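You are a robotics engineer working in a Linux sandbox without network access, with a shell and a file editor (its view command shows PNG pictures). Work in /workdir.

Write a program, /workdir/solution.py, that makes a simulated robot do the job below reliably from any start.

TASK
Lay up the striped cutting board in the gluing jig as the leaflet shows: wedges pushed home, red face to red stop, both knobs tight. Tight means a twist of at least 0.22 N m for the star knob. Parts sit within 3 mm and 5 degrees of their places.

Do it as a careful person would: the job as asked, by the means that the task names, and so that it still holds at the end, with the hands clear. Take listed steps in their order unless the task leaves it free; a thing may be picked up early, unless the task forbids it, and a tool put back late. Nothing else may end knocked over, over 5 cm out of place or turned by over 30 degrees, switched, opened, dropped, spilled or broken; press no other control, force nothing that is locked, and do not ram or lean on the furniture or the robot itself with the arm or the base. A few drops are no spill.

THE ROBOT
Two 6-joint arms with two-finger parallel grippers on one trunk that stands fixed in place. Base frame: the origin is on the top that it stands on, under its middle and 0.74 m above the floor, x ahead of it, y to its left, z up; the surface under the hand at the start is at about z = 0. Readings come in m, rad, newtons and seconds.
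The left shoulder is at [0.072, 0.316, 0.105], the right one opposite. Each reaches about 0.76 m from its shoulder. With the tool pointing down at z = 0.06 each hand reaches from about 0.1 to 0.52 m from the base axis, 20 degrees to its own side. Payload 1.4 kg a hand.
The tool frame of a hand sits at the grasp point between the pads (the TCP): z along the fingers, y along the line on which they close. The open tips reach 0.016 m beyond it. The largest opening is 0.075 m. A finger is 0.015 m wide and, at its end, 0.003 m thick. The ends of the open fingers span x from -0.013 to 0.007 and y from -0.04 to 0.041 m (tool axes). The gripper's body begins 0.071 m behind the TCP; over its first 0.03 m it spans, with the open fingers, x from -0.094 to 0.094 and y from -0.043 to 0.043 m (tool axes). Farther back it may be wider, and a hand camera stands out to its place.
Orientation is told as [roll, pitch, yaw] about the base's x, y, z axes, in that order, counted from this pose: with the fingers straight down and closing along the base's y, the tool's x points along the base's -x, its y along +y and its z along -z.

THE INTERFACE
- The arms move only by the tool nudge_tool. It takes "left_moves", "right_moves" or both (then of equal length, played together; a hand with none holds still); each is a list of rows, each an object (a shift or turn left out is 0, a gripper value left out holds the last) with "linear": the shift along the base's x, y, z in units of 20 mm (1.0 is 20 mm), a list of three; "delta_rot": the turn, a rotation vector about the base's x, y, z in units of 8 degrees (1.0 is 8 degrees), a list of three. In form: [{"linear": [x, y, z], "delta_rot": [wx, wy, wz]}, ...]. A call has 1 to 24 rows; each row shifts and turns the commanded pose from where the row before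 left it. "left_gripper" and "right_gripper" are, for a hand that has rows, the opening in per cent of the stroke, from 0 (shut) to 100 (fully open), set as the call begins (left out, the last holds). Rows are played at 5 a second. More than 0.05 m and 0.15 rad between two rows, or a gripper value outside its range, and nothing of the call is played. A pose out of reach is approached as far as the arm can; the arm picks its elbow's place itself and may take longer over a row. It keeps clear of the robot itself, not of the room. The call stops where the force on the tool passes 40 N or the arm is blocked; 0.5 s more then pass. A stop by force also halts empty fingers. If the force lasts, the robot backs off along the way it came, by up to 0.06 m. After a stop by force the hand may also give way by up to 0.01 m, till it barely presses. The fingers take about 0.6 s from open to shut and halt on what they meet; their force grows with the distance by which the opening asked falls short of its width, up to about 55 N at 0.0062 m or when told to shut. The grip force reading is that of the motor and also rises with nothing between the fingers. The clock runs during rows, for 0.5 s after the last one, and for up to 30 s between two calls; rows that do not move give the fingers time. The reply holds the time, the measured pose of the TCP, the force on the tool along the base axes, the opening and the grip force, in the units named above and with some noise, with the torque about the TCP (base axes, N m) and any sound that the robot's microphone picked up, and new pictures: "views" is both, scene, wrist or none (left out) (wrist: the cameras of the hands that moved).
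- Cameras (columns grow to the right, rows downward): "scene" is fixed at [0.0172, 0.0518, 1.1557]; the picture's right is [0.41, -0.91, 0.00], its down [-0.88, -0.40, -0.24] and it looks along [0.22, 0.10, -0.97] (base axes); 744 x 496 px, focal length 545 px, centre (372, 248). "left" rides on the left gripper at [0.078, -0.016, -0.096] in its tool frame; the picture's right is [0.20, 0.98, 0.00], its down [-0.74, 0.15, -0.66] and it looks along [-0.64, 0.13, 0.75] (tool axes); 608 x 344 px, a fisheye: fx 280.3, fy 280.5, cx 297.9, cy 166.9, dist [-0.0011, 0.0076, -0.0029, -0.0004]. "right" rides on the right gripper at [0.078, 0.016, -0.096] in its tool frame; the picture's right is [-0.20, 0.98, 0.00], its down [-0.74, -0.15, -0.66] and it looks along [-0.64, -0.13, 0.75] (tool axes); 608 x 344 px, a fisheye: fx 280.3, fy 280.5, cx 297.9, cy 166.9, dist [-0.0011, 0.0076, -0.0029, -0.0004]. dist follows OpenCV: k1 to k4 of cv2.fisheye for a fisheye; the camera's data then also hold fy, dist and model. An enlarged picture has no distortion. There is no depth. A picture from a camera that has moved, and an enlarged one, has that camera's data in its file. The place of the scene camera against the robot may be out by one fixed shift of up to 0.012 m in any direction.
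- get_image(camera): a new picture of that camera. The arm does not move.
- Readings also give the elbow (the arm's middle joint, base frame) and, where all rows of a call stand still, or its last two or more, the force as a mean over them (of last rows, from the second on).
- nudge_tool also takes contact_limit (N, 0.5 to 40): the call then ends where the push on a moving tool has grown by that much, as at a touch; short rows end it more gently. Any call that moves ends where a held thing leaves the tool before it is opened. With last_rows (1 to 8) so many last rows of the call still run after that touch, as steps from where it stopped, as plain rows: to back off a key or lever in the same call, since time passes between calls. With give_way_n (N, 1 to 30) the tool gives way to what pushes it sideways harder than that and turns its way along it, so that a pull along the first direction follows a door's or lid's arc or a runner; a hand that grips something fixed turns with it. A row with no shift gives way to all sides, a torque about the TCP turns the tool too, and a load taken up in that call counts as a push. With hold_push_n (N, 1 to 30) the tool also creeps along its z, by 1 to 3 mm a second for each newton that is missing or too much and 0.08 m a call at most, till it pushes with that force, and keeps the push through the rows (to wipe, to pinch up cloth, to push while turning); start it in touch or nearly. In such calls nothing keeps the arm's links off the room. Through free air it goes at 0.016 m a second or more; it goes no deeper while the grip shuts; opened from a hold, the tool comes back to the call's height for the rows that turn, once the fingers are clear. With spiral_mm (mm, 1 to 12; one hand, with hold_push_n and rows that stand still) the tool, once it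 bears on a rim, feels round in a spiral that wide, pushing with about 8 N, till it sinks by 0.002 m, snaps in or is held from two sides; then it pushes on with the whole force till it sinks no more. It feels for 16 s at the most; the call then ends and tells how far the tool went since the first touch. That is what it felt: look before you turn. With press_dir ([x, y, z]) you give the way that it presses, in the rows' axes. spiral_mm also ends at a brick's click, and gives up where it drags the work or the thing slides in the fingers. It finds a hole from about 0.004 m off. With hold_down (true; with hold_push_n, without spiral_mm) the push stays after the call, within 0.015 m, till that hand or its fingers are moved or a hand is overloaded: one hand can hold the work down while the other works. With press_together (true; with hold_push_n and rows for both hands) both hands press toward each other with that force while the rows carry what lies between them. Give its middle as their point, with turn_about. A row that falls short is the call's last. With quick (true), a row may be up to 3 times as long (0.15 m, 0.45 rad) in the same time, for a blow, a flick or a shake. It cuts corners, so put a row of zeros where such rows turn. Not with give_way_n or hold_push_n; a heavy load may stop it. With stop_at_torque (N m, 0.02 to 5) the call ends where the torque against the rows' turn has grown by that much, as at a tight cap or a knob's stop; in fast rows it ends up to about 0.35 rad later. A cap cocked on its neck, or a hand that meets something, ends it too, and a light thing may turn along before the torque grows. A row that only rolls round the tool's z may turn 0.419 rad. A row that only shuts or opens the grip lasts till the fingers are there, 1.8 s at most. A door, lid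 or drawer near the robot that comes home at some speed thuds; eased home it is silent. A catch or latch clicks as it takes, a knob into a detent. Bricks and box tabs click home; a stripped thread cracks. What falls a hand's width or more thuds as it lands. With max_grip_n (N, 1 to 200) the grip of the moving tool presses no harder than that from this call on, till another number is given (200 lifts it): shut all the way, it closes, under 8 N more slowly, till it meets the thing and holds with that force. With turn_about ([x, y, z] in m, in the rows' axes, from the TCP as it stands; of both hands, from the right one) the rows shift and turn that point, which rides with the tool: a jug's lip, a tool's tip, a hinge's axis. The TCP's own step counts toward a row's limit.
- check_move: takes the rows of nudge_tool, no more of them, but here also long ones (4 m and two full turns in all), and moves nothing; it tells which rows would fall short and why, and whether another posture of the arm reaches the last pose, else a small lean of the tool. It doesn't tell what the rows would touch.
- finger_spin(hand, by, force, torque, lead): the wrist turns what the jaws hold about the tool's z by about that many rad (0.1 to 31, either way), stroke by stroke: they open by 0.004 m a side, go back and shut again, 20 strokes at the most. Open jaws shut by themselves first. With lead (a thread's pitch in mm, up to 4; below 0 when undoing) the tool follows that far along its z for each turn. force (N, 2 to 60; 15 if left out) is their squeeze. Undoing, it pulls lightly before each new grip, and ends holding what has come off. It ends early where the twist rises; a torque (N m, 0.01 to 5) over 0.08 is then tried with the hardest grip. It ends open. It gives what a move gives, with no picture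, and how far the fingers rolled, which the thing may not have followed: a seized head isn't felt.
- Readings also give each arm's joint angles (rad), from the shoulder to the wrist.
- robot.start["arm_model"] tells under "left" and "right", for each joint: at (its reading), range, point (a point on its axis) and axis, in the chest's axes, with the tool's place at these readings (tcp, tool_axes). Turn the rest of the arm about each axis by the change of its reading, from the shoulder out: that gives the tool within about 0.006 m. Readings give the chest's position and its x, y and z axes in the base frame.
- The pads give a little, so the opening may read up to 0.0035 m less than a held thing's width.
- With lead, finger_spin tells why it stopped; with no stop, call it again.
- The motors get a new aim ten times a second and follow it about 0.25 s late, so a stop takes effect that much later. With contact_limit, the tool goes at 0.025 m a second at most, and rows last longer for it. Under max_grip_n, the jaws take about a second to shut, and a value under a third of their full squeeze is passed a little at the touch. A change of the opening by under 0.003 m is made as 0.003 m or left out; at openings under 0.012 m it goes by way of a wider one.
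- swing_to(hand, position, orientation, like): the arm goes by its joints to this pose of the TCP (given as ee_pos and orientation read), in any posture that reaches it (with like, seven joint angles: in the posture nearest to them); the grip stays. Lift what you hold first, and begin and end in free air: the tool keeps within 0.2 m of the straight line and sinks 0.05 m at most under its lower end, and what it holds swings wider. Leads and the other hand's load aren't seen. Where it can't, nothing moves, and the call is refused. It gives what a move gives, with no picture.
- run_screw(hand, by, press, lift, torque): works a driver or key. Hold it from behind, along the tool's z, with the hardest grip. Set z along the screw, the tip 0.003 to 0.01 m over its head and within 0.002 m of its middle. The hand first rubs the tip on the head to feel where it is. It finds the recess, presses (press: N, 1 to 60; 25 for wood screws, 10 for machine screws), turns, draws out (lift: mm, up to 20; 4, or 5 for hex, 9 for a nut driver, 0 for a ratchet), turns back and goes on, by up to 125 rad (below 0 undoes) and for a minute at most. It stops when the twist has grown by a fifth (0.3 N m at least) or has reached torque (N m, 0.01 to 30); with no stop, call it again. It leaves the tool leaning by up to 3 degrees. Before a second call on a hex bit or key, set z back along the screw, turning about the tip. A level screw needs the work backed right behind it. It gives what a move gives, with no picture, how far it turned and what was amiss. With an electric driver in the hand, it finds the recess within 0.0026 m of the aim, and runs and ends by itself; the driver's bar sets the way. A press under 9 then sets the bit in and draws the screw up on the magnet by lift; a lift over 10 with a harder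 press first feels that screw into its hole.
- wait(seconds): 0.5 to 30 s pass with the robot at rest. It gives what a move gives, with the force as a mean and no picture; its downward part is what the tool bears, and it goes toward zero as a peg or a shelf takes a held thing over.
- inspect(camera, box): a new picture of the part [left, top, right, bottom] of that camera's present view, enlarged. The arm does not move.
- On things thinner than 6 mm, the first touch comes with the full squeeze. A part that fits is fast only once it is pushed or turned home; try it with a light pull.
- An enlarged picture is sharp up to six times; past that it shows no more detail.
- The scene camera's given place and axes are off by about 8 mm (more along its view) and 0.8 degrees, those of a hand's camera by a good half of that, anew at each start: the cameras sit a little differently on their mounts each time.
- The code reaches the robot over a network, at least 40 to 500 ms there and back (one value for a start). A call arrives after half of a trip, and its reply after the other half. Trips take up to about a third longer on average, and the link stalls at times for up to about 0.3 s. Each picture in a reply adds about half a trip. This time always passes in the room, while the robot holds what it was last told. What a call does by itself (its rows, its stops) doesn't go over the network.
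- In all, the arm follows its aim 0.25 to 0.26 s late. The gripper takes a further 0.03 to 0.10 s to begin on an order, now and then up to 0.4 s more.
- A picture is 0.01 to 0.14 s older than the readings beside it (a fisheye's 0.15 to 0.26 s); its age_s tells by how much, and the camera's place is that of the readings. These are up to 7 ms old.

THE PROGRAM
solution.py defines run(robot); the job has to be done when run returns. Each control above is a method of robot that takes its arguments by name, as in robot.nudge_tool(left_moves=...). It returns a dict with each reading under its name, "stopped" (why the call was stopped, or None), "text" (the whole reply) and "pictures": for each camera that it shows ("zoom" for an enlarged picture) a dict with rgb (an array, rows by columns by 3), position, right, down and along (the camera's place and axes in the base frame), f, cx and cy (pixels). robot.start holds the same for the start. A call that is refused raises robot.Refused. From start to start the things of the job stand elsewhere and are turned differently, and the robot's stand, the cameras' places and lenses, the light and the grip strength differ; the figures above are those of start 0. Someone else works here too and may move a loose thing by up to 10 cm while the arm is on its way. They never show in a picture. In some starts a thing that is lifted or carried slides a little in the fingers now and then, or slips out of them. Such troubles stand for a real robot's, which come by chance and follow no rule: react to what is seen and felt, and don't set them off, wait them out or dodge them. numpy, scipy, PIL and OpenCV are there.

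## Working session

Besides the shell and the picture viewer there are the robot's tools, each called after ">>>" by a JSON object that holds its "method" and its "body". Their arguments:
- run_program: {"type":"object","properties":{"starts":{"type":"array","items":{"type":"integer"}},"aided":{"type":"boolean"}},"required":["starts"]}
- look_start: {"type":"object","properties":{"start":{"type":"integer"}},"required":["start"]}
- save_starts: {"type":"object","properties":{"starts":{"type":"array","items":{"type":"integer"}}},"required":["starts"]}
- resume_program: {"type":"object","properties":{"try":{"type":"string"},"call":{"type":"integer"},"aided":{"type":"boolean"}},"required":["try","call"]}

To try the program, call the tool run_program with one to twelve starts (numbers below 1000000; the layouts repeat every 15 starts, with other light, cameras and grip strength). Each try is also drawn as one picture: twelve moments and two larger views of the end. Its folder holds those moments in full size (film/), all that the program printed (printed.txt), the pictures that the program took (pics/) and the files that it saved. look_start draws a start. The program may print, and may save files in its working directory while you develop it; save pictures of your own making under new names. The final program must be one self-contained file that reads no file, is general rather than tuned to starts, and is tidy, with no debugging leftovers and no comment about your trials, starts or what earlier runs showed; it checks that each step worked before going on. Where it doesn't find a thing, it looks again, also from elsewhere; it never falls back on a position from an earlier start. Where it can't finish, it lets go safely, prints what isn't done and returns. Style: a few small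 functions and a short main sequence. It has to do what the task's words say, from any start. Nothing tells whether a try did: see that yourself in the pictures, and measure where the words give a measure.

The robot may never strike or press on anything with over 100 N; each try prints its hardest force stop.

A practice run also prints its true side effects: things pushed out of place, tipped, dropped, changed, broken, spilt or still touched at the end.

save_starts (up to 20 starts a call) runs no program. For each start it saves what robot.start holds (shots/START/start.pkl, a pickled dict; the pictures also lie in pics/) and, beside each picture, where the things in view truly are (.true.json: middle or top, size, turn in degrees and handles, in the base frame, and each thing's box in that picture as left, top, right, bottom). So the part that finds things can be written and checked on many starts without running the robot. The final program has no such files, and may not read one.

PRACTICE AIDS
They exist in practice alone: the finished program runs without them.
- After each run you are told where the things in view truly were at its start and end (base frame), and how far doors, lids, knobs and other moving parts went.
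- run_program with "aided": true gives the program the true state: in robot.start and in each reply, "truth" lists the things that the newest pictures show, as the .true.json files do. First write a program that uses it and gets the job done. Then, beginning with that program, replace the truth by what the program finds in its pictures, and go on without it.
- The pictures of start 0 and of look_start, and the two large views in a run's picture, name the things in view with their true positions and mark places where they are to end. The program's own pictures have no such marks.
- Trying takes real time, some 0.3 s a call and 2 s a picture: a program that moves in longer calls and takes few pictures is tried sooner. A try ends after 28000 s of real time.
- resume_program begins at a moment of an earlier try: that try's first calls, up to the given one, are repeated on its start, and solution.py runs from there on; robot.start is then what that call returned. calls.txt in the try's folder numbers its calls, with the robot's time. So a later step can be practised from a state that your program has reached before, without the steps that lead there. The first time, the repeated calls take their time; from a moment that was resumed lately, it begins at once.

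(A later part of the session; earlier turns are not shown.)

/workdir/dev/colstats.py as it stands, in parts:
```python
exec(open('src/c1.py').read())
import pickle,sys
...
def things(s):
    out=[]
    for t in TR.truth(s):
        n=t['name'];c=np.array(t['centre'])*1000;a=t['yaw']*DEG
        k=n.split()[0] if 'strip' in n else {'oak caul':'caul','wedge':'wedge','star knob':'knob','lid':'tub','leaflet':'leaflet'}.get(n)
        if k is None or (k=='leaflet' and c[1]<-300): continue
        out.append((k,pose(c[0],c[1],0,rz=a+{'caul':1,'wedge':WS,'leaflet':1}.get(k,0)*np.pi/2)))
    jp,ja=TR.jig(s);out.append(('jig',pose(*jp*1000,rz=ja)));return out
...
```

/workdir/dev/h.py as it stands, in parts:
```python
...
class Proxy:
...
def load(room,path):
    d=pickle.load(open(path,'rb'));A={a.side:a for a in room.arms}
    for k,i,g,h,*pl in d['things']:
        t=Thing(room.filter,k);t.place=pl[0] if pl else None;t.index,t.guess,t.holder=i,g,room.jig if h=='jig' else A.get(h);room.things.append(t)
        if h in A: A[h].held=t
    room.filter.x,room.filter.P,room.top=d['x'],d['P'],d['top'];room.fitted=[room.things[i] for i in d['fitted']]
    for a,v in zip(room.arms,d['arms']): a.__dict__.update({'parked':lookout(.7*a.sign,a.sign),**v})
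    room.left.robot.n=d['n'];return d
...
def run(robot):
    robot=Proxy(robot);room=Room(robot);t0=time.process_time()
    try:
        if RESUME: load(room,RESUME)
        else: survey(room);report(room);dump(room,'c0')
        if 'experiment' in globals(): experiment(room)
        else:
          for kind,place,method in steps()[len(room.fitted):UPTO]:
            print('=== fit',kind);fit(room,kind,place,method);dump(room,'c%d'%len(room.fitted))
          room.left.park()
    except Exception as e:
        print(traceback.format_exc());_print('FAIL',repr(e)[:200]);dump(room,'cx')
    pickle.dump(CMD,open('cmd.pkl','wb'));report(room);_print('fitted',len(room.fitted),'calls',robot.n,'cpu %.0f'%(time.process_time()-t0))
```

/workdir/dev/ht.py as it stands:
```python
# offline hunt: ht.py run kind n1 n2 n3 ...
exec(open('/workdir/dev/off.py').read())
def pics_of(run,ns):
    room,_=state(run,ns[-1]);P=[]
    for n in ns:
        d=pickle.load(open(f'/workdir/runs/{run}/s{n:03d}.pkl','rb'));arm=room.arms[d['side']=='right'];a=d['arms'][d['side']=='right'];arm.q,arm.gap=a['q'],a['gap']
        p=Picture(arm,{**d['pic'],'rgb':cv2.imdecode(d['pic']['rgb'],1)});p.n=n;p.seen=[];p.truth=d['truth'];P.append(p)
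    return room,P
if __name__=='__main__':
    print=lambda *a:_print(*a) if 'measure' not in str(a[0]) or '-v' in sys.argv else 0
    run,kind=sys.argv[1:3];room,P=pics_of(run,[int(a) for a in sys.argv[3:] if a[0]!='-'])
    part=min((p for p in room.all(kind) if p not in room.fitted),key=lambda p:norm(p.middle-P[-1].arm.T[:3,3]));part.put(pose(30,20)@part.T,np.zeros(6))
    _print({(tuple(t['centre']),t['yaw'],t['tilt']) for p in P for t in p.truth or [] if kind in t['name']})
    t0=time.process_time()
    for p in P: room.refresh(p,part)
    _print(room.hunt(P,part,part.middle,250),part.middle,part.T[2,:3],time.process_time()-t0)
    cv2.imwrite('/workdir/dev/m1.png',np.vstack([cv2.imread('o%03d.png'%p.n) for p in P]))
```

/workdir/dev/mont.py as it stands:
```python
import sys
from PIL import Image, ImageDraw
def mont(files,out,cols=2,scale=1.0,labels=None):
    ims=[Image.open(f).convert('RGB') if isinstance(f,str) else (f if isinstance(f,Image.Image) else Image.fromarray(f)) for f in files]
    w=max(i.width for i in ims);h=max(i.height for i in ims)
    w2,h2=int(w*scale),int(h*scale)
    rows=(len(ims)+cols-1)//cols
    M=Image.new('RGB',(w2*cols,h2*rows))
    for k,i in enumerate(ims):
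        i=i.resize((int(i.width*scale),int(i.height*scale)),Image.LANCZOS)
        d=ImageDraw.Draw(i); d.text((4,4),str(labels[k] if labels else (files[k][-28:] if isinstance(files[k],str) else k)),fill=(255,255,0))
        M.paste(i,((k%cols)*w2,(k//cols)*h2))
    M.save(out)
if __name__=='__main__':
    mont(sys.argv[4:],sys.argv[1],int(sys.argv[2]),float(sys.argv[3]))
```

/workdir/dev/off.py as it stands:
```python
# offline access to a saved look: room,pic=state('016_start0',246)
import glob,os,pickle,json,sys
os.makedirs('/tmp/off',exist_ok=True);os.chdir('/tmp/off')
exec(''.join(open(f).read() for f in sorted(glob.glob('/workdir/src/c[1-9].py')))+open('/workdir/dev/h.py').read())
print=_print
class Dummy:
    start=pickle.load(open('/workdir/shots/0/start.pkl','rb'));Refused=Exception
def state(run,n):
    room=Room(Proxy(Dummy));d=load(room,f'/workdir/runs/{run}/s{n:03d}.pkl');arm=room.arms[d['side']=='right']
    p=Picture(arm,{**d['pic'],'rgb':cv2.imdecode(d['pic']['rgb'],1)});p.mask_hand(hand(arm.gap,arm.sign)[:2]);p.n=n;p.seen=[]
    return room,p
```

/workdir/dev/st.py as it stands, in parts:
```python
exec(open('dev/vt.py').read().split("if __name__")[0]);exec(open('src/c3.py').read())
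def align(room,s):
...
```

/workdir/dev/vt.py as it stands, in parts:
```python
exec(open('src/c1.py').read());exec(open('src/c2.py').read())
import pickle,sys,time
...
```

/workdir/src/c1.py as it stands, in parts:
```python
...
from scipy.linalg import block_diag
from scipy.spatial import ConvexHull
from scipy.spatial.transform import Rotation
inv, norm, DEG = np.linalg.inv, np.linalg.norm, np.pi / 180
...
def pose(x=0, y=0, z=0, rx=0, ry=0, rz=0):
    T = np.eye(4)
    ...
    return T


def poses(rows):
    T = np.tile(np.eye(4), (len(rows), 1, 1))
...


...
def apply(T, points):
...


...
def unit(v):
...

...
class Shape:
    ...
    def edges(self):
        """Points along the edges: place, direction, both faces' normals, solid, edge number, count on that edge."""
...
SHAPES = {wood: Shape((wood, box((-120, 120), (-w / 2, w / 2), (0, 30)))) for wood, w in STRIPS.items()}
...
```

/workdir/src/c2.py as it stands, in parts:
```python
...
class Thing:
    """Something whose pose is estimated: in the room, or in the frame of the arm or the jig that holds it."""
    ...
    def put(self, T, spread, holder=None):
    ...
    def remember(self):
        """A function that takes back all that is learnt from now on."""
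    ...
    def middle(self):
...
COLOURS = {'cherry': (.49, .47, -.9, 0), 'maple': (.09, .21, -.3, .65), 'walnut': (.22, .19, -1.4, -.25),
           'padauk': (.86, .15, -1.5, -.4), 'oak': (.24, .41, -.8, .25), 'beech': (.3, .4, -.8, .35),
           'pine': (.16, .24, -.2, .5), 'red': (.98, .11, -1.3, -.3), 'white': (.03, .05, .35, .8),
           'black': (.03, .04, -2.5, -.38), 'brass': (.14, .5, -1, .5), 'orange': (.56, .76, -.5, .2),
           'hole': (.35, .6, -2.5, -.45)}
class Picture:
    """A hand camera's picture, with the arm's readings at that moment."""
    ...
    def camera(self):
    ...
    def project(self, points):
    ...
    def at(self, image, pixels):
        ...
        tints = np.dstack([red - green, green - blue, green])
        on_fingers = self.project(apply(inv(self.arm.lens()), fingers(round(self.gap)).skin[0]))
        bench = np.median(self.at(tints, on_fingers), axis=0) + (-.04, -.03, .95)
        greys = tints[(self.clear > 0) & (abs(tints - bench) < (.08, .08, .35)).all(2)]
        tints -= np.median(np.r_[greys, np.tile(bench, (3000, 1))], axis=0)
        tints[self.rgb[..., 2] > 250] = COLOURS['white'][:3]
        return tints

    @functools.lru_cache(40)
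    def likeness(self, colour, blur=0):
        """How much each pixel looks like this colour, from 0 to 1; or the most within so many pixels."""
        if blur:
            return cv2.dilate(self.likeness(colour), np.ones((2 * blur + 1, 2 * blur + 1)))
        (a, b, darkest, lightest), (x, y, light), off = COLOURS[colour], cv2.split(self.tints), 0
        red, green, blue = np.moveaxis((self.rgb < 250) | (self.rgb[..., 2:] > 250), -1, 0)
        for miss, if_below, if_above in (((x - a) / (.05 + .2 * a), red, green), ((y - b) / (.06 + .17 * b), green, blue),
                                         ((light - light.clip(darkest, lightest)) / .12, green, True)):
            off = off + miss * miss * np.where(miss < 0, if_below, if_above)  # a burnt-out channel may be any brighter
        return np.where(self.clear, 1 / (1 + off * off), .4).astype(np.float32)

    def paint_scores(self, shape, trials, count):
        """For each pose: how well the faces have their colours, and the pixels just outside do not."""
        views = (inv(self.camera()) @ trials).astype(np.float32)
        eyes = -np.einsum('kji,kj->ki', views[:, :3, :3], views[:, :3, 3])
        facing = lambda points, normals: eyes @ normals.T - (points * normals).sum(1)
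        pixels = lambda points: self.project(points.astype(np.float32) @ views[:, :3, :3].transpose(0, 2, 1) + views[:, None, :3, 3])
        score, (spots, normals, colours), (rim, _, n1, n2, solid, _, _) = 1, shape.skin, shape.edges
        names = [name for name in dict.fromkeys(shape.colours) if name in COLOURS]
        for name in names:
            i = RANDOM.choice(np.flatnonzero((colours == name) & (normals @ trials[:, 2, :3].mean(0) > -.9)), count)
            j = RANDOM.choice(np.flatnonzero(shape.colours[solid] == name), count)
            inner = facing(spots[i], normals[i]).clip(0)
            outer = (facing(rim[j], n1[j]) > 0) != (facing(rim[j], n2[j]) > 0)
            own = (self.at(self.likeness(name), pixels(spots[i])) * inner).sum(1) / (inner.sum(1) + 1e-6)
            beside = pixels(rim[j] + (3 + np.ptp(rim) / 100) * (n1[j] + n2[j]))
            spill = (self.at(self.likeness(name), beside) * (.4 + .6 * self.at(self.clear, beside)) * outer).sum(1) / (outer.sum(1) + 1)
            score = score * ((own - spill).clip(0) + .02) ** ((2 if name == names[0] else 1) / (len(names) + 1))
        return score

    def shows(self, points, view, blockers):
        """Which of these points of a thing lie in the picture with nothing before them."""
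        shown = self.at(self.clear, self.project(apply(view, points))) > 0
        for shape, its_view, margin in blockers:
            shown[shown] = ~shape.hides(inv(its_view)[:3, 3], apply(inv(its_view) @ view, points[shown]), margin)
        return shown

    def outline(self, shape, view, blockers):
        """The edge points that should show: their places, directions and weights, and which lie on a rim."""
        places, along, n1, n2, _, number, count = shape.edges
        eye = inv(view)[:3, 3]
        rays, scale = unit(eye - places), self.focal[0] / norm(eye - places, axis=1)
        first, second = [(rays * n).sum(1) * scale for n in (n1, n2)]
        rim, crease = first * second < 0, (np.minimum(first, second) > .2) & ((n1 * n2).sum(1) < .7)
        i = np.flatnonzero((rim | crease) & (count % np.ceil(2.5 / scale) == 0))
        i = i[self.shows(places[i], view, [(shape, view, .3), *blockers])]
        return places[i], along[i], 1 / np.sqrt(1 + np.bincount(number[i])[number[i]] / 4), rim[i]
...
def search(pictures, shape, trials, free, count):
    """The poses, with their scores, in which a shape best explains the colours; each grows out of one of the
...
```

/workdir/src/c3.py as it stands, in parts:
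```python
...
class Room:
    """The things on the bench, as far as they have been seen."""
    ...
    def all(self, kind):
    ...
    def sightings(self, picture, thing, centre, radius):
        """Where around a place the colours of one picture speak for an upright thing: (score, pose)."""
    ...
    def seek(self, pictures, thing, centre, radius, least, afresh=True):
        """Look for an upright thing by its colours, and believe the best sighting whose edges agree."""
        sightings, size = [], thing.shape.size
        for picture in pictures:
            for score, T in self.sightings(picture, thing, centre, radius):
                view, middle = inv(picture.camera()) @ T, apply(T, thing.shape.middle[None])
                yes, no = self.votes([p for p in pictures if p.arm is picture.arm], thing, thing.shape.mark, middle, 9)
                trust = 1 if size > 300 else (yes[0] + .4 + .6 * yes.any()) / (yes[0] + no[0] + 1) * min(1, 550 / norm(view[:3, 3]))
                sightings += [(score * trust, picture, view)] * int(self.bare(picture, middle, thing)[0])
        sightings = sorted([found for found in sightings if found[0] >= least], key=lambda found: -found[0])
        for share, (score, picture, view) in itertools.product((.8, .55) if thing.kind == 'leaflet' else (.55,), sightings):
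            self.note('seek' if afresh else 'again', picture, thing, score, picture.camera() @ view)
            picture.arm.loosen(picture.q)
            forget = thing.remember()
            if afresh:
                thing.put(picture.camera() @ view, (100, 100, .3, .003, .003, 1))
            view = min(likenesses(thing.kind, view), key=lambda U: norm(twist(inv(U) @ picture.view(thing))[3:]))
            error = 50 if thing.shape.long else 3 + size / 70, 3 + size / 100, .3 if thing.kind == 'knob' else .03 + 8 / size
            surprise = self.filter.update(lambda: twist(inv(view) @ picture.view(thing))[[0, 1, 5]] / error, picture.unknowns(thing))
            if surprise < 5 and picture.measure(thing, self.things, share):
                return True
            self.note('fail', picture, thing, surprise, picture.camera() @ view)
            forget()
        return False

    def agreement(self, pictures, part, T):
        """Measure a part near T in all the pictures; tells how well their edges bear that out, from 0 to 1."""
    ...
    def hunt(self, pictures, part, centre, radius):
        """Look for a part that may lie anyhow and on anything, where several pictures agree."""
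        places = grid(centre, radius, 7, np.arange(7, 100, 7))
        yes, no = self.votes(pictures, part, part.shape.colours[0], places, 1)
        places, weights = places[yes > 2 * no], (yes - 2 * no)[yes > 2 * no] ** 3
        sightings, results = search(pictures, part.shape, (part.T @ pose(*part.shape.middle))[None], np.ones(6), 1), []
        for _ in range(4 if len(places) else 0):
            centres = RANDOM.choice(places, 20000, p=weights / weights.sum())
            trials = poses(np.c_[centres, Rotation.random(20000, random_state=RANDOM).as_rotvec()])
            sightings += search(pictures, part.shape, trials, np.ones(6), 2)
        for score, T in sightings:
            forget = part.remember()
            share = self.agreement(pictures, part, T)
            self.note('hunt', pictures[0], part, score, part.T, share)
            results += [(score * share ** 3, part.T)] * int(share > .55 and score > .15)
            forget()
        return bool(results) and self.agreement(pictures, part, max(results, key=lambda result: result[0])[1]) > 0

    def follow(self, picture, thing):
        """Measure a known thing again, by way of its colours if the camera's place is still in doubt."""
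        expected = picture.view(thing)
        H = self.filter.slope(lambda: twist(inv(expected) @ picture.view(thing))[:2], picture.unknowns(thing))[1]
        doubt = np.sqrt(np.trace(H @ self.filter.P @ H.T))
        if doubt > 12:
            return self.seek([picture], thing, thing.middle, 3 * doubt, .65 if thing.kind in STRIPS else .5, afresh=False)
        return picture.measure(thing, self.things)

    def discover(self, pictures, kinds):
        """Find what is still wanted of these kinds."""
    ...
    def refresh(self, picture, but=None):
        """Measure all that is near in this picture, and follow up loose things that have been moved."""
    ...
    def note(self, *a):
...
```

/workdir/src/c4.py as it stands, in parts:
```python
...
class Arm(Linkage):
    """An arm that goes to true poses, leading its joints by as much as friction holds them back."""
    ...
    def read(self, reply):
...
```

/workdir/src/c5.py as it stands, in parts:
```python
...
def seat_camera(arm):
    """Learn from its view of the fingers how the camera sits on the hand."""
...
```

```bash
cd /workdir; cat > dev/j1.py <<'E'
# first jig lock, many seeds
exec(open('/workdir/dev/off.py').read())
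print=lambda *a:None;draw=lambda p:None
for run in sys.argv[2:]:
    F=sorted(glob.glob(f'/workdir/runs/{run}/s0[0-4]*.pkl'));L=[pickle.load(open(f,'rb')) for f in F];L=[d for d in L if d['side']=='left'][:7];out=[]
    for seed in range(int(sys.argv[1])):
        RANDOM=np.random.default_rng(seed);room=Room(Proxy(Dummy));arm=room.left;P=[];sh=[]
        for d in L:
            def look(arm):
                a=d['arms'][0];arm.q,arm.gap=a['q'],a['gap'];pic=Picture(arm,{**d['pic'],'rgb':cv2.imdecode(d['pic']['rgb'],1)});pic.n=d['n'];pic.seen=[];return pic
            Arm.look=look;P.append(seat_camera(arm))
            if room.all('jig'): room.follow(P[-1],room.jig)
            elif len(P)>=4: room.discover(P,['jig'])
        out.append('%.2f'%np.mean([p.share or 0 for p in P[1:]]) if room.all('jig') else 'none')
    _print(run,*out)
E
time OMP_NUM_THREADS=1 python3 dev/j1.py 16 034_start42
```

```text
Traceback (most recent call last):
  File "/workdir/dev/j1.py", line 14, in <module>
    out.append('%.2f'%np.mean([p.share or 0 for p in P[1:]]) if room.all('jig') else 'none')
                               ^^^^^^^
AttributeError: 'Picture' object has no attribute 'share'

real	0m3.121s
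user	0m2.900s
sys	0m0.154s
```

```bash
cd /workdir; sed -i "s/p.share or 0 for p in P\[1:\]/(p.measure(room.jig,least=2),p.share or 0)[1] for p in P[1:]/" dev/j1.py; time OMP_NUM_THREADS=1 python3 dev/j1.py 20 034_start42
```

```text
034_start42 0.74 0.75 0.73 0.74 0.74 0.73 0.73 0.73 0.74 0.74 0.74 0.73 0.73 0.73 0.73 0.73 0.73 0.73 0.73 0.73
real	0m52.145s
user	0m49.906s
sys	0m1.635s
```

```bash
cd /workdir; sed -i "s/out.append('%.2f'%np.mean(\[\(.*\) for p in P\[1:\]\]) if/out.append(np.round([\1 for p in P],2) if/" dev/j1.py; OMP_NUM_THREADS=1 python3 dev/j1.py 3 034_start42;  OMP_NUM_THREADS=1 python3 dev/sv.py 034_start42;  OMP_NUM_THREADS=1 python3 dev/sv.py -v 034_start42 | grep jig | head -24
```

```text
034_start42 [0.82 0.87 0.64 0.92 0.9  0.65 0.45] [0.8  0.87 0.63 0.91 0.89 0.67 0.53] [0.82 0.87 0.61 0.92 0.89 0.68 0.45]
42 cpu 22 missing []  leaf [-0. -4.] shift [-7.  1.] right 2 []
     seek #15 jig 0.65 [287.51 276.55  50.5 ] 2 tilt 0
    measure#15 jig True share 0.92 moved [-0.53  2.39 -9.37 -0.64  1.75  0.08]
    measure#15 jig True share 0.92 moved [-0.02 -0.01  0.01 -0.01  0.01 -0.01]
    measure#18 jig True share 0.90 moved [ 3.15  2.17  1.48  0.08 -0.41  0.22]
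    measure#21 jig True share 0.72 moved [ 2.78 -1.66  1.74 -0.16 -0.33  0.  ]
    measure#24 jig False share 0.45 moved [ 0. -0.  0.  0.  0.  0.]
     again #27 jig 0.62 [278.32 246.95  50.5 ] -5 tilt 0
    measure#27 jig True share 0.91 moved [-2.49 12.07 14.88  1.67  1.39 -0.42]
    measure#30 jig True share 0.92 moved [ 3.54 -1.49 -1.6  -0.04  0.02 -0.33]
    measure#33 jig True share 0.91 moved [-0.93  2.11  0.67  0.14  0.12 -0.01]
    measure#37 jig True share 0.92 moved [-11.58  -3.52 -12.1   -0.92   1.35   0.43]
    measure#5 jig True share 0.83 moved [-1.11 -0.24 -2.21 -0.07  0.24  0.32]
    measure#8 jig True share 0.86 moved [ 0.79 -0.66  0.31 -0.01 -0.12 -0.1 ]
    measure#11 jig True share 0.61 moved [ 0.64  0.18  0.87  0.04 -0.13 -0.08]
    measure#15 jig True share 0.90 moved [ 0.34  0.38  0.39  0.08 -0.01 -0.05]
    measure#18 jig True share 0.89 moved [ 0.15  2.1   0.07  0.09 -0.03  0.26]
    measure#21 jig True share 0.78 moved [ 1.01  0.03  0.6   0.01 -0.16  0.03]
    measure#24 jig False share 0.53 moved [0. 0. 0. 0. 0. 0.]
    measure#27 jig True share 0.91 moved [ 0.63  0.38  2.49  0.16 -0.21 -0.04]
    measure#30 jig True share 0.91 moved [ 1.26 -0.89 -0.87 -0.02  0.12 -0.21]
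    measure#33 jig True share 0.91 moved [ 0.72 -0.25 -1.7  -0.14  0.08 -0.14]
    measure#37 jig True share 0.92 moved [ 0.16 -0.17 -1.32 -0.14  0.04 -0.03]
```

```bash
cd /workdir; cat > /tmp/s.py <<'E'
exec(open('/workdir/dev/off.py').read())
print=lambda *a:None;draw=lambda p:None
run='034_start42'
F=sorted(glob.glob(f'/workdir/runs/{run}/s0[0-4]*.pkl'));L=[pickle.load(open(f,'rb')) for f in F][:4]
room=Room(Proxy(Dummy));arm=room.left;P=[]
for d in L:
    def look(arm):
        a=d['arms'][0];arm.q,arm.gap=a['q'],a['gap'];pic=Picture(arm,{**d['pic'],'rgb':cv2.imdecode(d['pic']['rgb'],1)});pic.n=d['n'];pic.seen=[];return pic
    Arm.look=look;P.append(seat_camera(arm))
jig=Thing(room.filter,'jig')
for seed in range(24):
    RANDOM=np.random.default_rng(seed);SHAPES['jig'].__dict__.pop('skin',0)
    _print(*['%d:'%p.n+' '.join('%.2f'%s for s,T in room.sightings(p,jig,(300,0),650)) for p in P],sep='  ')
E
OMP_NUM_THREADS=1 python3 /tmp/s.py
```

```text
5:0.29 0.29  8:0.29 0.29  11:0.46 0.33  15:0.64 0.67
5:0.28 0.29  8:0.29 0.30  11:0.48 0.45  15:0.65 0.65
5:0.28 0.28  8:0.25 0.28  11:0.50 0.42  15:0.71 0.68
5:0.30 0.28  8:0.29 0.28  11:0.35 0.34  15:0.65 0.65
5:0.28 0.29  8:0.29 0.28  11:0.47 0.42  15:0.62 0.60
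5:0.29 0.29  8:0.29 0.28  11:0.32 0.27  15:0.64 0.67
5:0.29 0.29  8:0.29 0.29  11:0.42 0.43  15:0.65 0.66
5:0.30 0.28  8:0.28 0.28  11:0.35 0.32  15:0.71 0.66
5:0.27 0.29  8:0.29 0.29  11:0.42 0.41  15:0.62 0.67
5:0.28 0.29  8:0.29 0.29  11:0.46 0.44  15:0.67 0.68
5:0.30 0.29  8:0.29 0.28  11:0.44 0.45  15:0.62 0.69
5:0.28 0.29  8:0.28 0.28  11:0.43 0.45  15:0.65 0.63
5:0.28 0.26  8:0.29 0.27  11:0.41 0.45  15:0.68 0.67
5:0.29 0.28  8:0.28 0.27  11:0.46 0.41  15:0.60 0.65
5:0.29 0.29  8:0.28 0.29  11:0.45 0.45  15:0.67 0.31
5:0.28 0.28  8:0.29 0.28  11:0.44 0.36  15:0.68 0.59
5:0.27 0.29  8:0.29 0.28  11:0.47 0.44  15:0.65 0.66
5:0.28 0.29  8:0.30 0.29  11:0.44 0.35  15:0.72 0.72
5:0.27 0.25  8:0.29 0.28  11:0.45 0.43  15:0.67 0.67
5:0.29 0.28  8:0.27 0.27  11:0.44 0.43  15:0.64 0.26
5:0.29 0.29  8:0.29 0.29  11:0.42 0.29  15:0.66 0.69
5:0.29 0.29  8:0.29 0.29  11:0.47 0.42  15:0.67 0.65
5:0.28 0.27  8:0.29 0.29  11:0.42 0.43  15:0.67 0.65
5:0.29 0.29  8:0.29 0.29  11:0.45 0.30  15:0.66 0.66
```

```bash
cd /workdir; python3 - <<'E'
import re
s=open('src/c3.py').read()
s=s.replace("""        for share, (score, picture, view) in itertools.product((.8, .55) if thing.kind == 'leaflet' else (.55,), sightings):""",
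"""        shares = {'jig': (.8,), 'leaflet': (.8, .55)}.get(thing.kind, (.55,))
        for share, (score, picture, view) in itertools.product(shares, sightings):""")
open('src/c3.py','w').write(s)
E
cat > dev/hs.py <<'E'
# offline hunt over all samples: hs.py [-v] [-kKIND] [-nN] runs
exec(open('/workdir/dev/ht.py').read().split("if __name__")[0])
import re
V='-v' in sys.argv;opt=lambda c:[a[2:] for a in sys.argv if a[:2]=='-'+c]
print=lambda *a:_print(*a) if V and 'measure' not in str(a[0]) else 0
if not V: draw=lambda p:None
def samples(runs):
  for run in runs:
    log=open(f'/workdir/runs/{run}/log.txt').read()
    for m in re.finditer(r"SAMPLE (\w+) (\d+) (\d+) (\d+) (\d+)\n.*?HUNT[^\n]*'true', \[([^\]]*)\], (\S+), (\d+)",log,re.S):
        kind,i,ns=m[1],int(m[2]),[int(m[k]) for k in(3,4,5)];c=np.array(eval(m[6]))*1000
        if opt('k') and kind not in opt('k') or opt('n') and m[3] not in opt('n'): continue
        room,P=pics_of(run,ns);part=room.things[i];room.fitted=[]
        T=[t for p in P for t in p.truth or []]
        seen=[p for p in P if p.at(p.clear,p.project(apply(inv(p.camera()),c[None]+[[0,0,0],[15,0,0],[-15,0,0],[0,15,0],[0,-15,0]]))).any() and norm(p.camera()[:3,3]-c)<420]
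        if len(seen)<2: continue
        for t in room.things[2:]:
            if t is not part and t.kind!='tub' and not any(t.kind in o['name'] and norm(np.array(o['centre'])*1000-t.middle)<25 for o in T) and any(p.at(p.clear,p.project(apply(inv(p.camera()),t.middle[None])))[0] for p in P): room.things.remove(t)
        part.put(pose(*(c+RANDOM.normal(0,20,3))[:2],rz=RANDOM.normal()),np.zeros(6))
        yield run,ns,room,P,part,c,int(m[8]),len(seen)
if __name__=='__main__':
  for run,ns,room,P,part,c,tilt,n in samples([a for a in sys.argv[1:] if a[0]!='-']):
    t0=time.process_time()
    for p in P: room.refresh(p,part)
    ok=room.hunt(P,part,part.middle,250)
    _print(run[-2:],ns[0],part.kind,'views',n,ok,'err',(part.middle-c).round(),'tilt',tilt,int(np.arccos(part.T[2,2].clip(-1,1))/DEG),'z',int(c[2]),'cpu %.0f'%(time.process_time()-t0),flush=True)
    if V: cv2.imwrite('/workdir/dev/m1.png',np.hstack([cv2.imread('o%03d.png'%p.n) for p in P]))
E
(OMP_NUM_THREADS=1 python3 dev/hs.py 034_start30 034_start32 > /tmp/a.txt 2>&1 &  OMP_NUM_THREADS=1 python3 dev/hs.py 034_start34 034_start36 034_start39 > /tmp/b.txt 2>&1; wait; cat /tmp/a.txt /tmp/b.txt)
```

```text
30 81 caul views 3 True err [-4. -1. -0.] tilt 90 89 z 16 cpu 5
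30 117 knob views 3 False err [ 12.  -9. -10.] tilt 128 0 z 22 cpu 3
30 262 cherry views 2 False err [ -6. -26.   0.] tilt 0 0 z 15 cpu 3
30 303 wedge views 3 False err [-6. 19. 17.] tilt 83 0 z 15 cpu 3
30 341 maple views 2 True err [-2. -2.  2.] tilt 85 10 z 29 cpu 3
32 80 wedge views 3 True err [-4. -5.  2.] tilt 90 94 z 15 cpu 3
32 123 cherry views 2 True err [-4. -2.  2.] tilt 96 95 z 38 cpu 3
32 204 knob views 3 False err [ 15. -22. -21.] tilt 52 0 z 33 cpu 2
32 285 knob views 3 False err [-13. -30.  -3.] tilt 55 0 z 15 cpu 2
32 375 maple views 2 True err [-5. -6.  4.] tilt 90 50 z 9 cpu 3
34 84 wedge views 2 False err [ 2. -3. -1.] tilt 0 0 z 33 cpu 3
34 214 knob views 3 False err [   1.  -25. -112.] tilt 1 0 z 124 cpu 2
34 275 cherry views 3 True err [-26. -27.  19.] tilt 0 170 z 15 cpu 3
34 320 caul views 3 True err [24. 77. 16.] tilt 0 172 z 13 cpu 3
36 77 wedge views 3 True err [-6.  1. -0.] tilt 90 89 z 15 cpu 3
36 133 maple views 3 True err [-6.  0. -0.] tilt 90 90 z 9 cpu 3
36 176 knob views 3 True err [-1.  0. -1.] tilt 90 92 z 18 cpu 3
39 83 wedge views 3 False err [ 26. -16.   0.] tilt 53 0 z 32 cpu 3
39 120 cherry views 3 False err [-24.   8.   0.] tilt 0 0 z 15 cpu 3
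39 180 wedge views 3 False err [  49. -105.   -6.] tilt 53 64 z 32 cpu 3
39 215 caul views 2 True err [-7. -2. -0.] tilt 103 103 z 37 cpu 4
39 325 padauk views 2 True err [-3. -2. -0.] tilt 74 72 z 36 cpu 3
```

```bash
cd /workdir; cat > /tmp/s.py <<'E'
import sys
sys.argv=['x']
exec(open('/workdir/dev/hs.py').read().split("if __name__=='__main__':\n  for run")[0])
rows=[]
want={('30',303),('32',204),('32',285),('34',275),('34',320),('32',375),('39',83),('34',84)}
for run,ns,room,P,part,c,tilt,n in samples(['034_start30','034_start32','034_start34','034_start39']):
    if (run[-2:],ns[0]) not in want: continue
    row=[]
    for p in P:
        u=p.project(apply(inv(p.camera()),c[None]))[0].astype(int);r=90 if part.shape.long else 45
        L=np.dstack([p.likeness(part.shape.colours[0])*255]*3)
        if part.kind=='wedge': L[...,0]=p.likeness('red')*255
        if part.kind=='knob': L[...,0]=p.likeness('brass')*255
        for im in (p.rgb,L):
            row.append(cv2.resize(cv2.getRectSubPix(im.clip(0,255).astype(np.uint8),(2*r,2*r),(float(u[0]),float(u[1]))),(180,180)))
    rows.append(np.hstack(row))
cv2.imwrite('/workdir/dev/m1.png',np.vstack(rows)[...,::-1])
E
OMP_NUM_THREADS=1 python3 /tmp/s.py
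```

```text
(no output)
```

View /workdir/dev/m1.png

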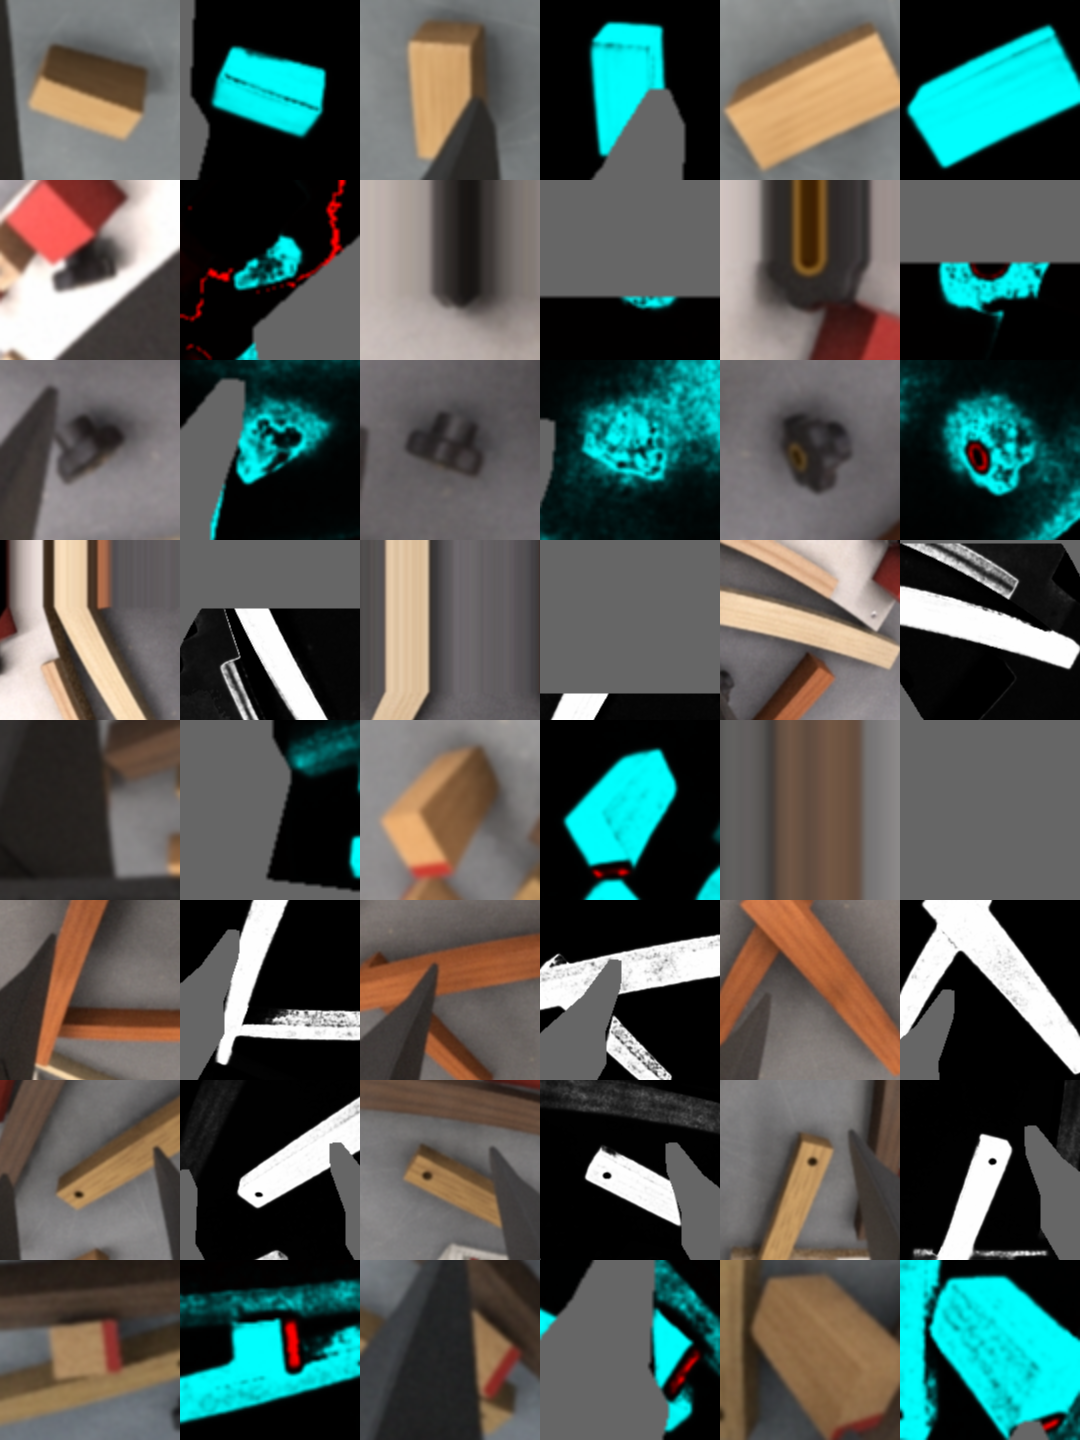

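```bash
cd /workdir; mkdir -p dev/old/src_d; cp src/* dev/old/src_d/; python3 - <<'E'
s=open('src/c2.py').read()
old=s[s.index("    def paint_scores("):s.index("    def shows(")]
new='''    @functools.lru_cache(40)
    def lines(self, blur):
        """Each pixel's edge as a complex number: its strength, up to 1, and twice its direction."""
        down, right = np.gradient(self.rgb, axis=(0, 1)) / (self.rgb.mean(2, keepdims=True) + 40)
        lines = ((down - 1j * right) ** 2).sum(2)
        return gaussian_filter(self.clear * lines / (abs(lines) + .002), blur) * np.sqrt(1 + blur * blur / 2)

    def viewer(self, trials):
        """Functions that tell, for each of a thing's trial poses, its points' pixels and how they face the camera."""
        views = (inv(self.camera()) @ trials).astype(np.float32)
        eyes = -np.einsum('kji,kj->ki', views[:, :3, :3], views[:, :3, 3])
        return (lambda points: self.project(points.astype(np.float32) @ views[:, :3, :3].transpose(0, 2, 1) + views[:, None, :3, 3]),
                lambda points, normals: (eyes @ normals.T - (points * normals).sum(1)) / norm(eyes, axis=1)[:, None])

    def paint_scores(self, shape, trials, count):
        """For each pose: how well the faces have their colours, and the pixels just outside do not."""
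        (pixels, facing), (spots, normals, colours), (rim, _, n1, n2, solid, _, _) = self.viewer(trials), shape.skin, shape.edges
        score, names = 1, [name for name in dict.fromkeys(shape.colours) if name in COLOURS]
        for name in names:
            i = RANDOM.choice(np.flatnonzero((colours == name) & (normals @ trials[:, 2, :3].mean(0) > -.999)), count)
            j = RANDOM.choice(np.flatnonzero(shape.colours[solid] == name), count)
            inner = facing(spots[i], normals[i]).clip(0)
            outer = (facing(rim[j], n1[j]) > 0) != (facing(rim[j], n2[j]) > 0)
            own = ((self.at(self.likeness(name), pixels(spots[i])) * inner).mean(1) + .012) / (inner.mean(1) + .015)
            beside = pixels(rim[j] + (3 + np.ptp(rim) / 100) * (n1[j] + n2[j]))
            spill = (self.at(self.likeness(name), beside) * (.4 + .6 * self.at(self.clear, beside)) * outer).sum(1) / (outer.sum(1) + 1)
            score = score * ((own - spill).clip(0) + .02) ** ((2 if name == names[0] else 1) / (len(names) + 1))
        return score

    def edge_scores(self, shape, trials, count, blur):
        """For each pose: how well the edges that should show lie on edges of the picture."""
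        pixels, facing = self.viewer(trials)
        j = RANDOM.choice(len(shape.edges[0]), count)
        places, along, n1, n2 = [column[j] for column in shape.edges[:4]]
        first, second, here = facing(places, n1), facing(places, n2), pixels(places)
        weight = (first * second < 0) + .6 * (np.minimum(first, second) > .1) * ((n1 * n2).sum(1) < .7)
        tangent = unit(pixels(places + along) - here) @ (1, 1j)
        return ((self.at(self.lines(blur), here) * tangent.conj() ** 2).real * weight).sum(1) / (weight.sum(1) + 1)

'''
s=s.replace(old,new)
s+='''

def climb(pictures, shape, frames):
    """Let many trial frames at the shape's middle climb toward poses whose colours and edges suit all the pictures;
    returns the last ones left, as (score, pose)."""
    def score(frames, count, blur):
        trials = frames.reshape(-1, 4, 4) @ pose(*-shape.middle)
        return np.mean([picture.paint_scores(shape, trials, count) * (.15 + picture.edge_scores(shape, trials, 3 * count, blur)).clip(0)
                        for picture in pictures], axis=0).reshape(frames.shape[:-2])

    extent = shape.high - shape.low
    scale, scores = np.r_[1, 1, 1, 2.5 / np.sqrt(extent @ extent - extent ** 2)], score(frames, 16, 5)
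    for spread, number in np.geomspace((6, 250), (.7, 16), 22):
        frames = frames[np.argsort(-scores)[:int(number)]]
        moves = RANDOM.normal(size=(len(frames), 20, 6)) * spread * scale
        trial_scores = score(frames[:, None] @ poses(moves.reshape(-1, 6)).reshape(-1, 20, 4, 4), int(24 + 60 / spread), round(spread))
        frames = frames @ poses(np.take_along_axis(moves, np.argsort(-trial_scores)[:, :4, None], 1).mean(1))
        scores = score(frames, 200, round(spread))
    return list(zip(scores, frames @ pose(*-shape.middle)))
'''
s=s.replace("from scipy.spatial import ConvexHull","from scipy.ndimage import gaussian_filter\nfrom scipy.spatial import ConvexHull")
open('src/c2.py','w').write(s)
s=open('src/c1.py').read()
s=s.replace("from scipy.spatial import ConvexHull","from scipy.ndimage import gaussian_filter\nfrom scipy.spatial import ConvexHull")
open('src/c1.py','w').write(s)
s=open('src/c3.py').read()
old=s[s.index("        sightings, results = search(pictures"):s.index("    def follow(")]
new='''        centres = np.r_[np.tile(part.middle, (20, 1)), places]
        centres = RANDOM.choice(centres, 30000, p=np.r_[np.ones(20), weights] / (20 + weights.sum()))
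        results = []
        for score, T in sorted(climb(pictures, part.shape, poses(np.c_[centres, Rotation.random(30000, random_state=RANDOM).as_rotvec()])), key=lambda r: -r[0]):
            forget = part.remember()
            share = self.agreement(pictures, part, T)
            self.note('hunt', pictures[0], part, score, T, share)
            results += [(score * share, part.T)] * int(share > .55 and score > .15)
            forget()
        return bool(results) and self.agreement(pictures, part, max(results, key=lambda result: result[0])[1]) > 0

'''
s=s.replace(old,new)
open('src/c3.py','w').write(s)
E
cat > dev/hall.sh <<'E'
cd /workdir; OMP_NUM_THREADS=1 python3 dev/hs.py "$@" 034_start30 034_start32 > /tmp/a.txt 2>&1 &  OMP_NUM_THREADS=1 python3 dev/hs.py "$@" 034_start34 034_start36 034_start39 > /tmp/b.txt 2>&1; wait; cat /tmp/a.txt /tmp/b.txt
E
bash dev/hall.sh
```

```text
30 81 caul views 3 True err [-5. -1.  0.] tilt 90 89 z 16 cpu 8
30 117 knob views 3 False err [-10. -13. -10.] tilt 128 0 z 22 cpu 6
30 262 cherry views 2 False err [18.  6.  0.] tilt 0 0 z 15 cpu 6
30 303 wedge views 3 True err [-3. -0.  1.] tilt 83 82 z 15 cpu 6
30 341 maple views 2 True err [-5. -1.  0.] tilt 85 84 z 29 cpu 5
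32 80 wedge views 3 True err [-4. -5.  0.] tilt 90 92 z 15 cpu 6
32 123 cherry views 2 True err [-5. -2.  2.] tilt 96 95 z 38 cpu 6
32 204 knob views 3 False err [  1.  -4. -21.] tilt 52 0 z 33 cpu 5
32 285 knob views 3 False err [ 19. -25.  -3.] tilt 55 0 z 15 cpu 4
32 375 maple views 2 True err [-3. -3. -0.] tilt 90 89 z 9 cpu 5
34 84 wedge views 2 True err [123.  40. -16.] tilt 0 90 z 33 cpu 6
34 214 knob views 3 False err [   1.  -29. -112.] tilt 1 0 z 124 cpu 4
34 275 cherry views 3 True err [-26. -27.  19.] tilt 0 170 z 15 cpu 6
34 320 caul views 3 True err [24. 77. 16.] tilt 0 172 z 13 cpu 6
36 77 wedge views 3 True err [-7.  2. -0.] tilt 90 93 z 15 cpu 6
36 133 maple views 3 True err [-6. -0. -0.] tilt 90 89 z 9 cpu 6
36 176 knob views 3 True err [-2.  0. -1.] tilt 90 92 z 18 cpu 6
39 83 wedge views 3 True err [-7. -5.  1.] tilt 53 53 z 32 cpu 5
39 120 cherry views 3 False err [-5.  7.  0.] tilt 0 0 z 15 cpu 6
39 180 wedge views 3 True err [ 63. 168. -16.] tilt 53 80 z 32 cpu 5
39 215 caul views 2 True err [-7. -2. -0.] tilt 103 76 z 37 cpu 6
39 325 padauk views 2 True err [-3. -2. -0.] tilt 74 72 z 36 cpu 5
```

```bash
cd /workdir; i=0; for a in "30 117" "32 285" "32 204" "30 262" "39 120"; do set -- $a; OMP_NUM_THREADS=1 python3 dev/hs.py -v -n$2 034_start$1 | grep -E "hunt|views" | (head -4; tail -1); cp dev/m1.png /tmp/v$i.png; i=$((i+1)); done; python3 dev/mont.py dev/m1.png 1 0.8 /tmp/v0.png /tmp/v1.png /tmp/v2.png /tmp/v3.png /tmp/v4.png
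```

```text
     hunt #117 knob 0.27 [243.85 -47.65  36.09] -91 tilt 103 0.50
     hunt #117 knob 0.26 [247.62 -81.02  34.46] -86 tilt 100 0.36
     hunt #117 knob 0.26 [246.77 -82.05  37.44] 56 tilt 102 0.41
     hunt #117 knob 0.25 [251.69 -74.91  16.75] 21 tilt 103 0.00
     hunt #285 knob 0.28 [359.06 430.47  48.85] 151 tilt 88 0.41
     hunt #285 knob 0.27 [352.8  429.5   16.19] 75 tilt 89 0.33
     hunt #285 knob 0.27 [357.13 429.59  13.08] -157 tilt 91 0.39
     hunt #285 knob 0.26 [372.09 429.45  19.37] 174 tilt 90 0.44
     hunt #204 knob 0.24 [202.47 121.15  41.4 ] -131 tilt 155 0.00
     hunt #204 knob 0.24 [202.37 107.8   35.23] -133 tilt 154 0.00
     hunt #204 knob 0.23 [203.56 212.94  82.24] 111 tilt 156 0.00
     hunt #204 knob 0.23 [205.34 118.42  39.44] 48 tilt 155 0.00
     hunt #262 cherry 0.58 [182.25 406.48  13.72] 89 tilt 1 0.00
     hunt #262 cherry 0.58 [182.27 405.48  14.09] 88 tilt 180 0.00
     hunt #262 cherry 0.58 [182.46 405.67  13.18] 88 tilt 179 0.00
     hunt #262 cherry 0.58 [182.74 405.71  13.73] -91 tilt 178 0.00
     hunt #120 cherry 0.75 [273.61 522.26  13.84] 84 tilt 178 0.00
     hunt #120 cherry 0.74 [273.14 522.5   13.78] 84 tilt 1 0.00
     hunt #120 cherry 0.73 [273.58 522.55  13.97] -96 tilt 178 0.00
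     hunt #120 cherry 0.73 [273.42 522.34  13.81] -96 tilt 179 0.00
```

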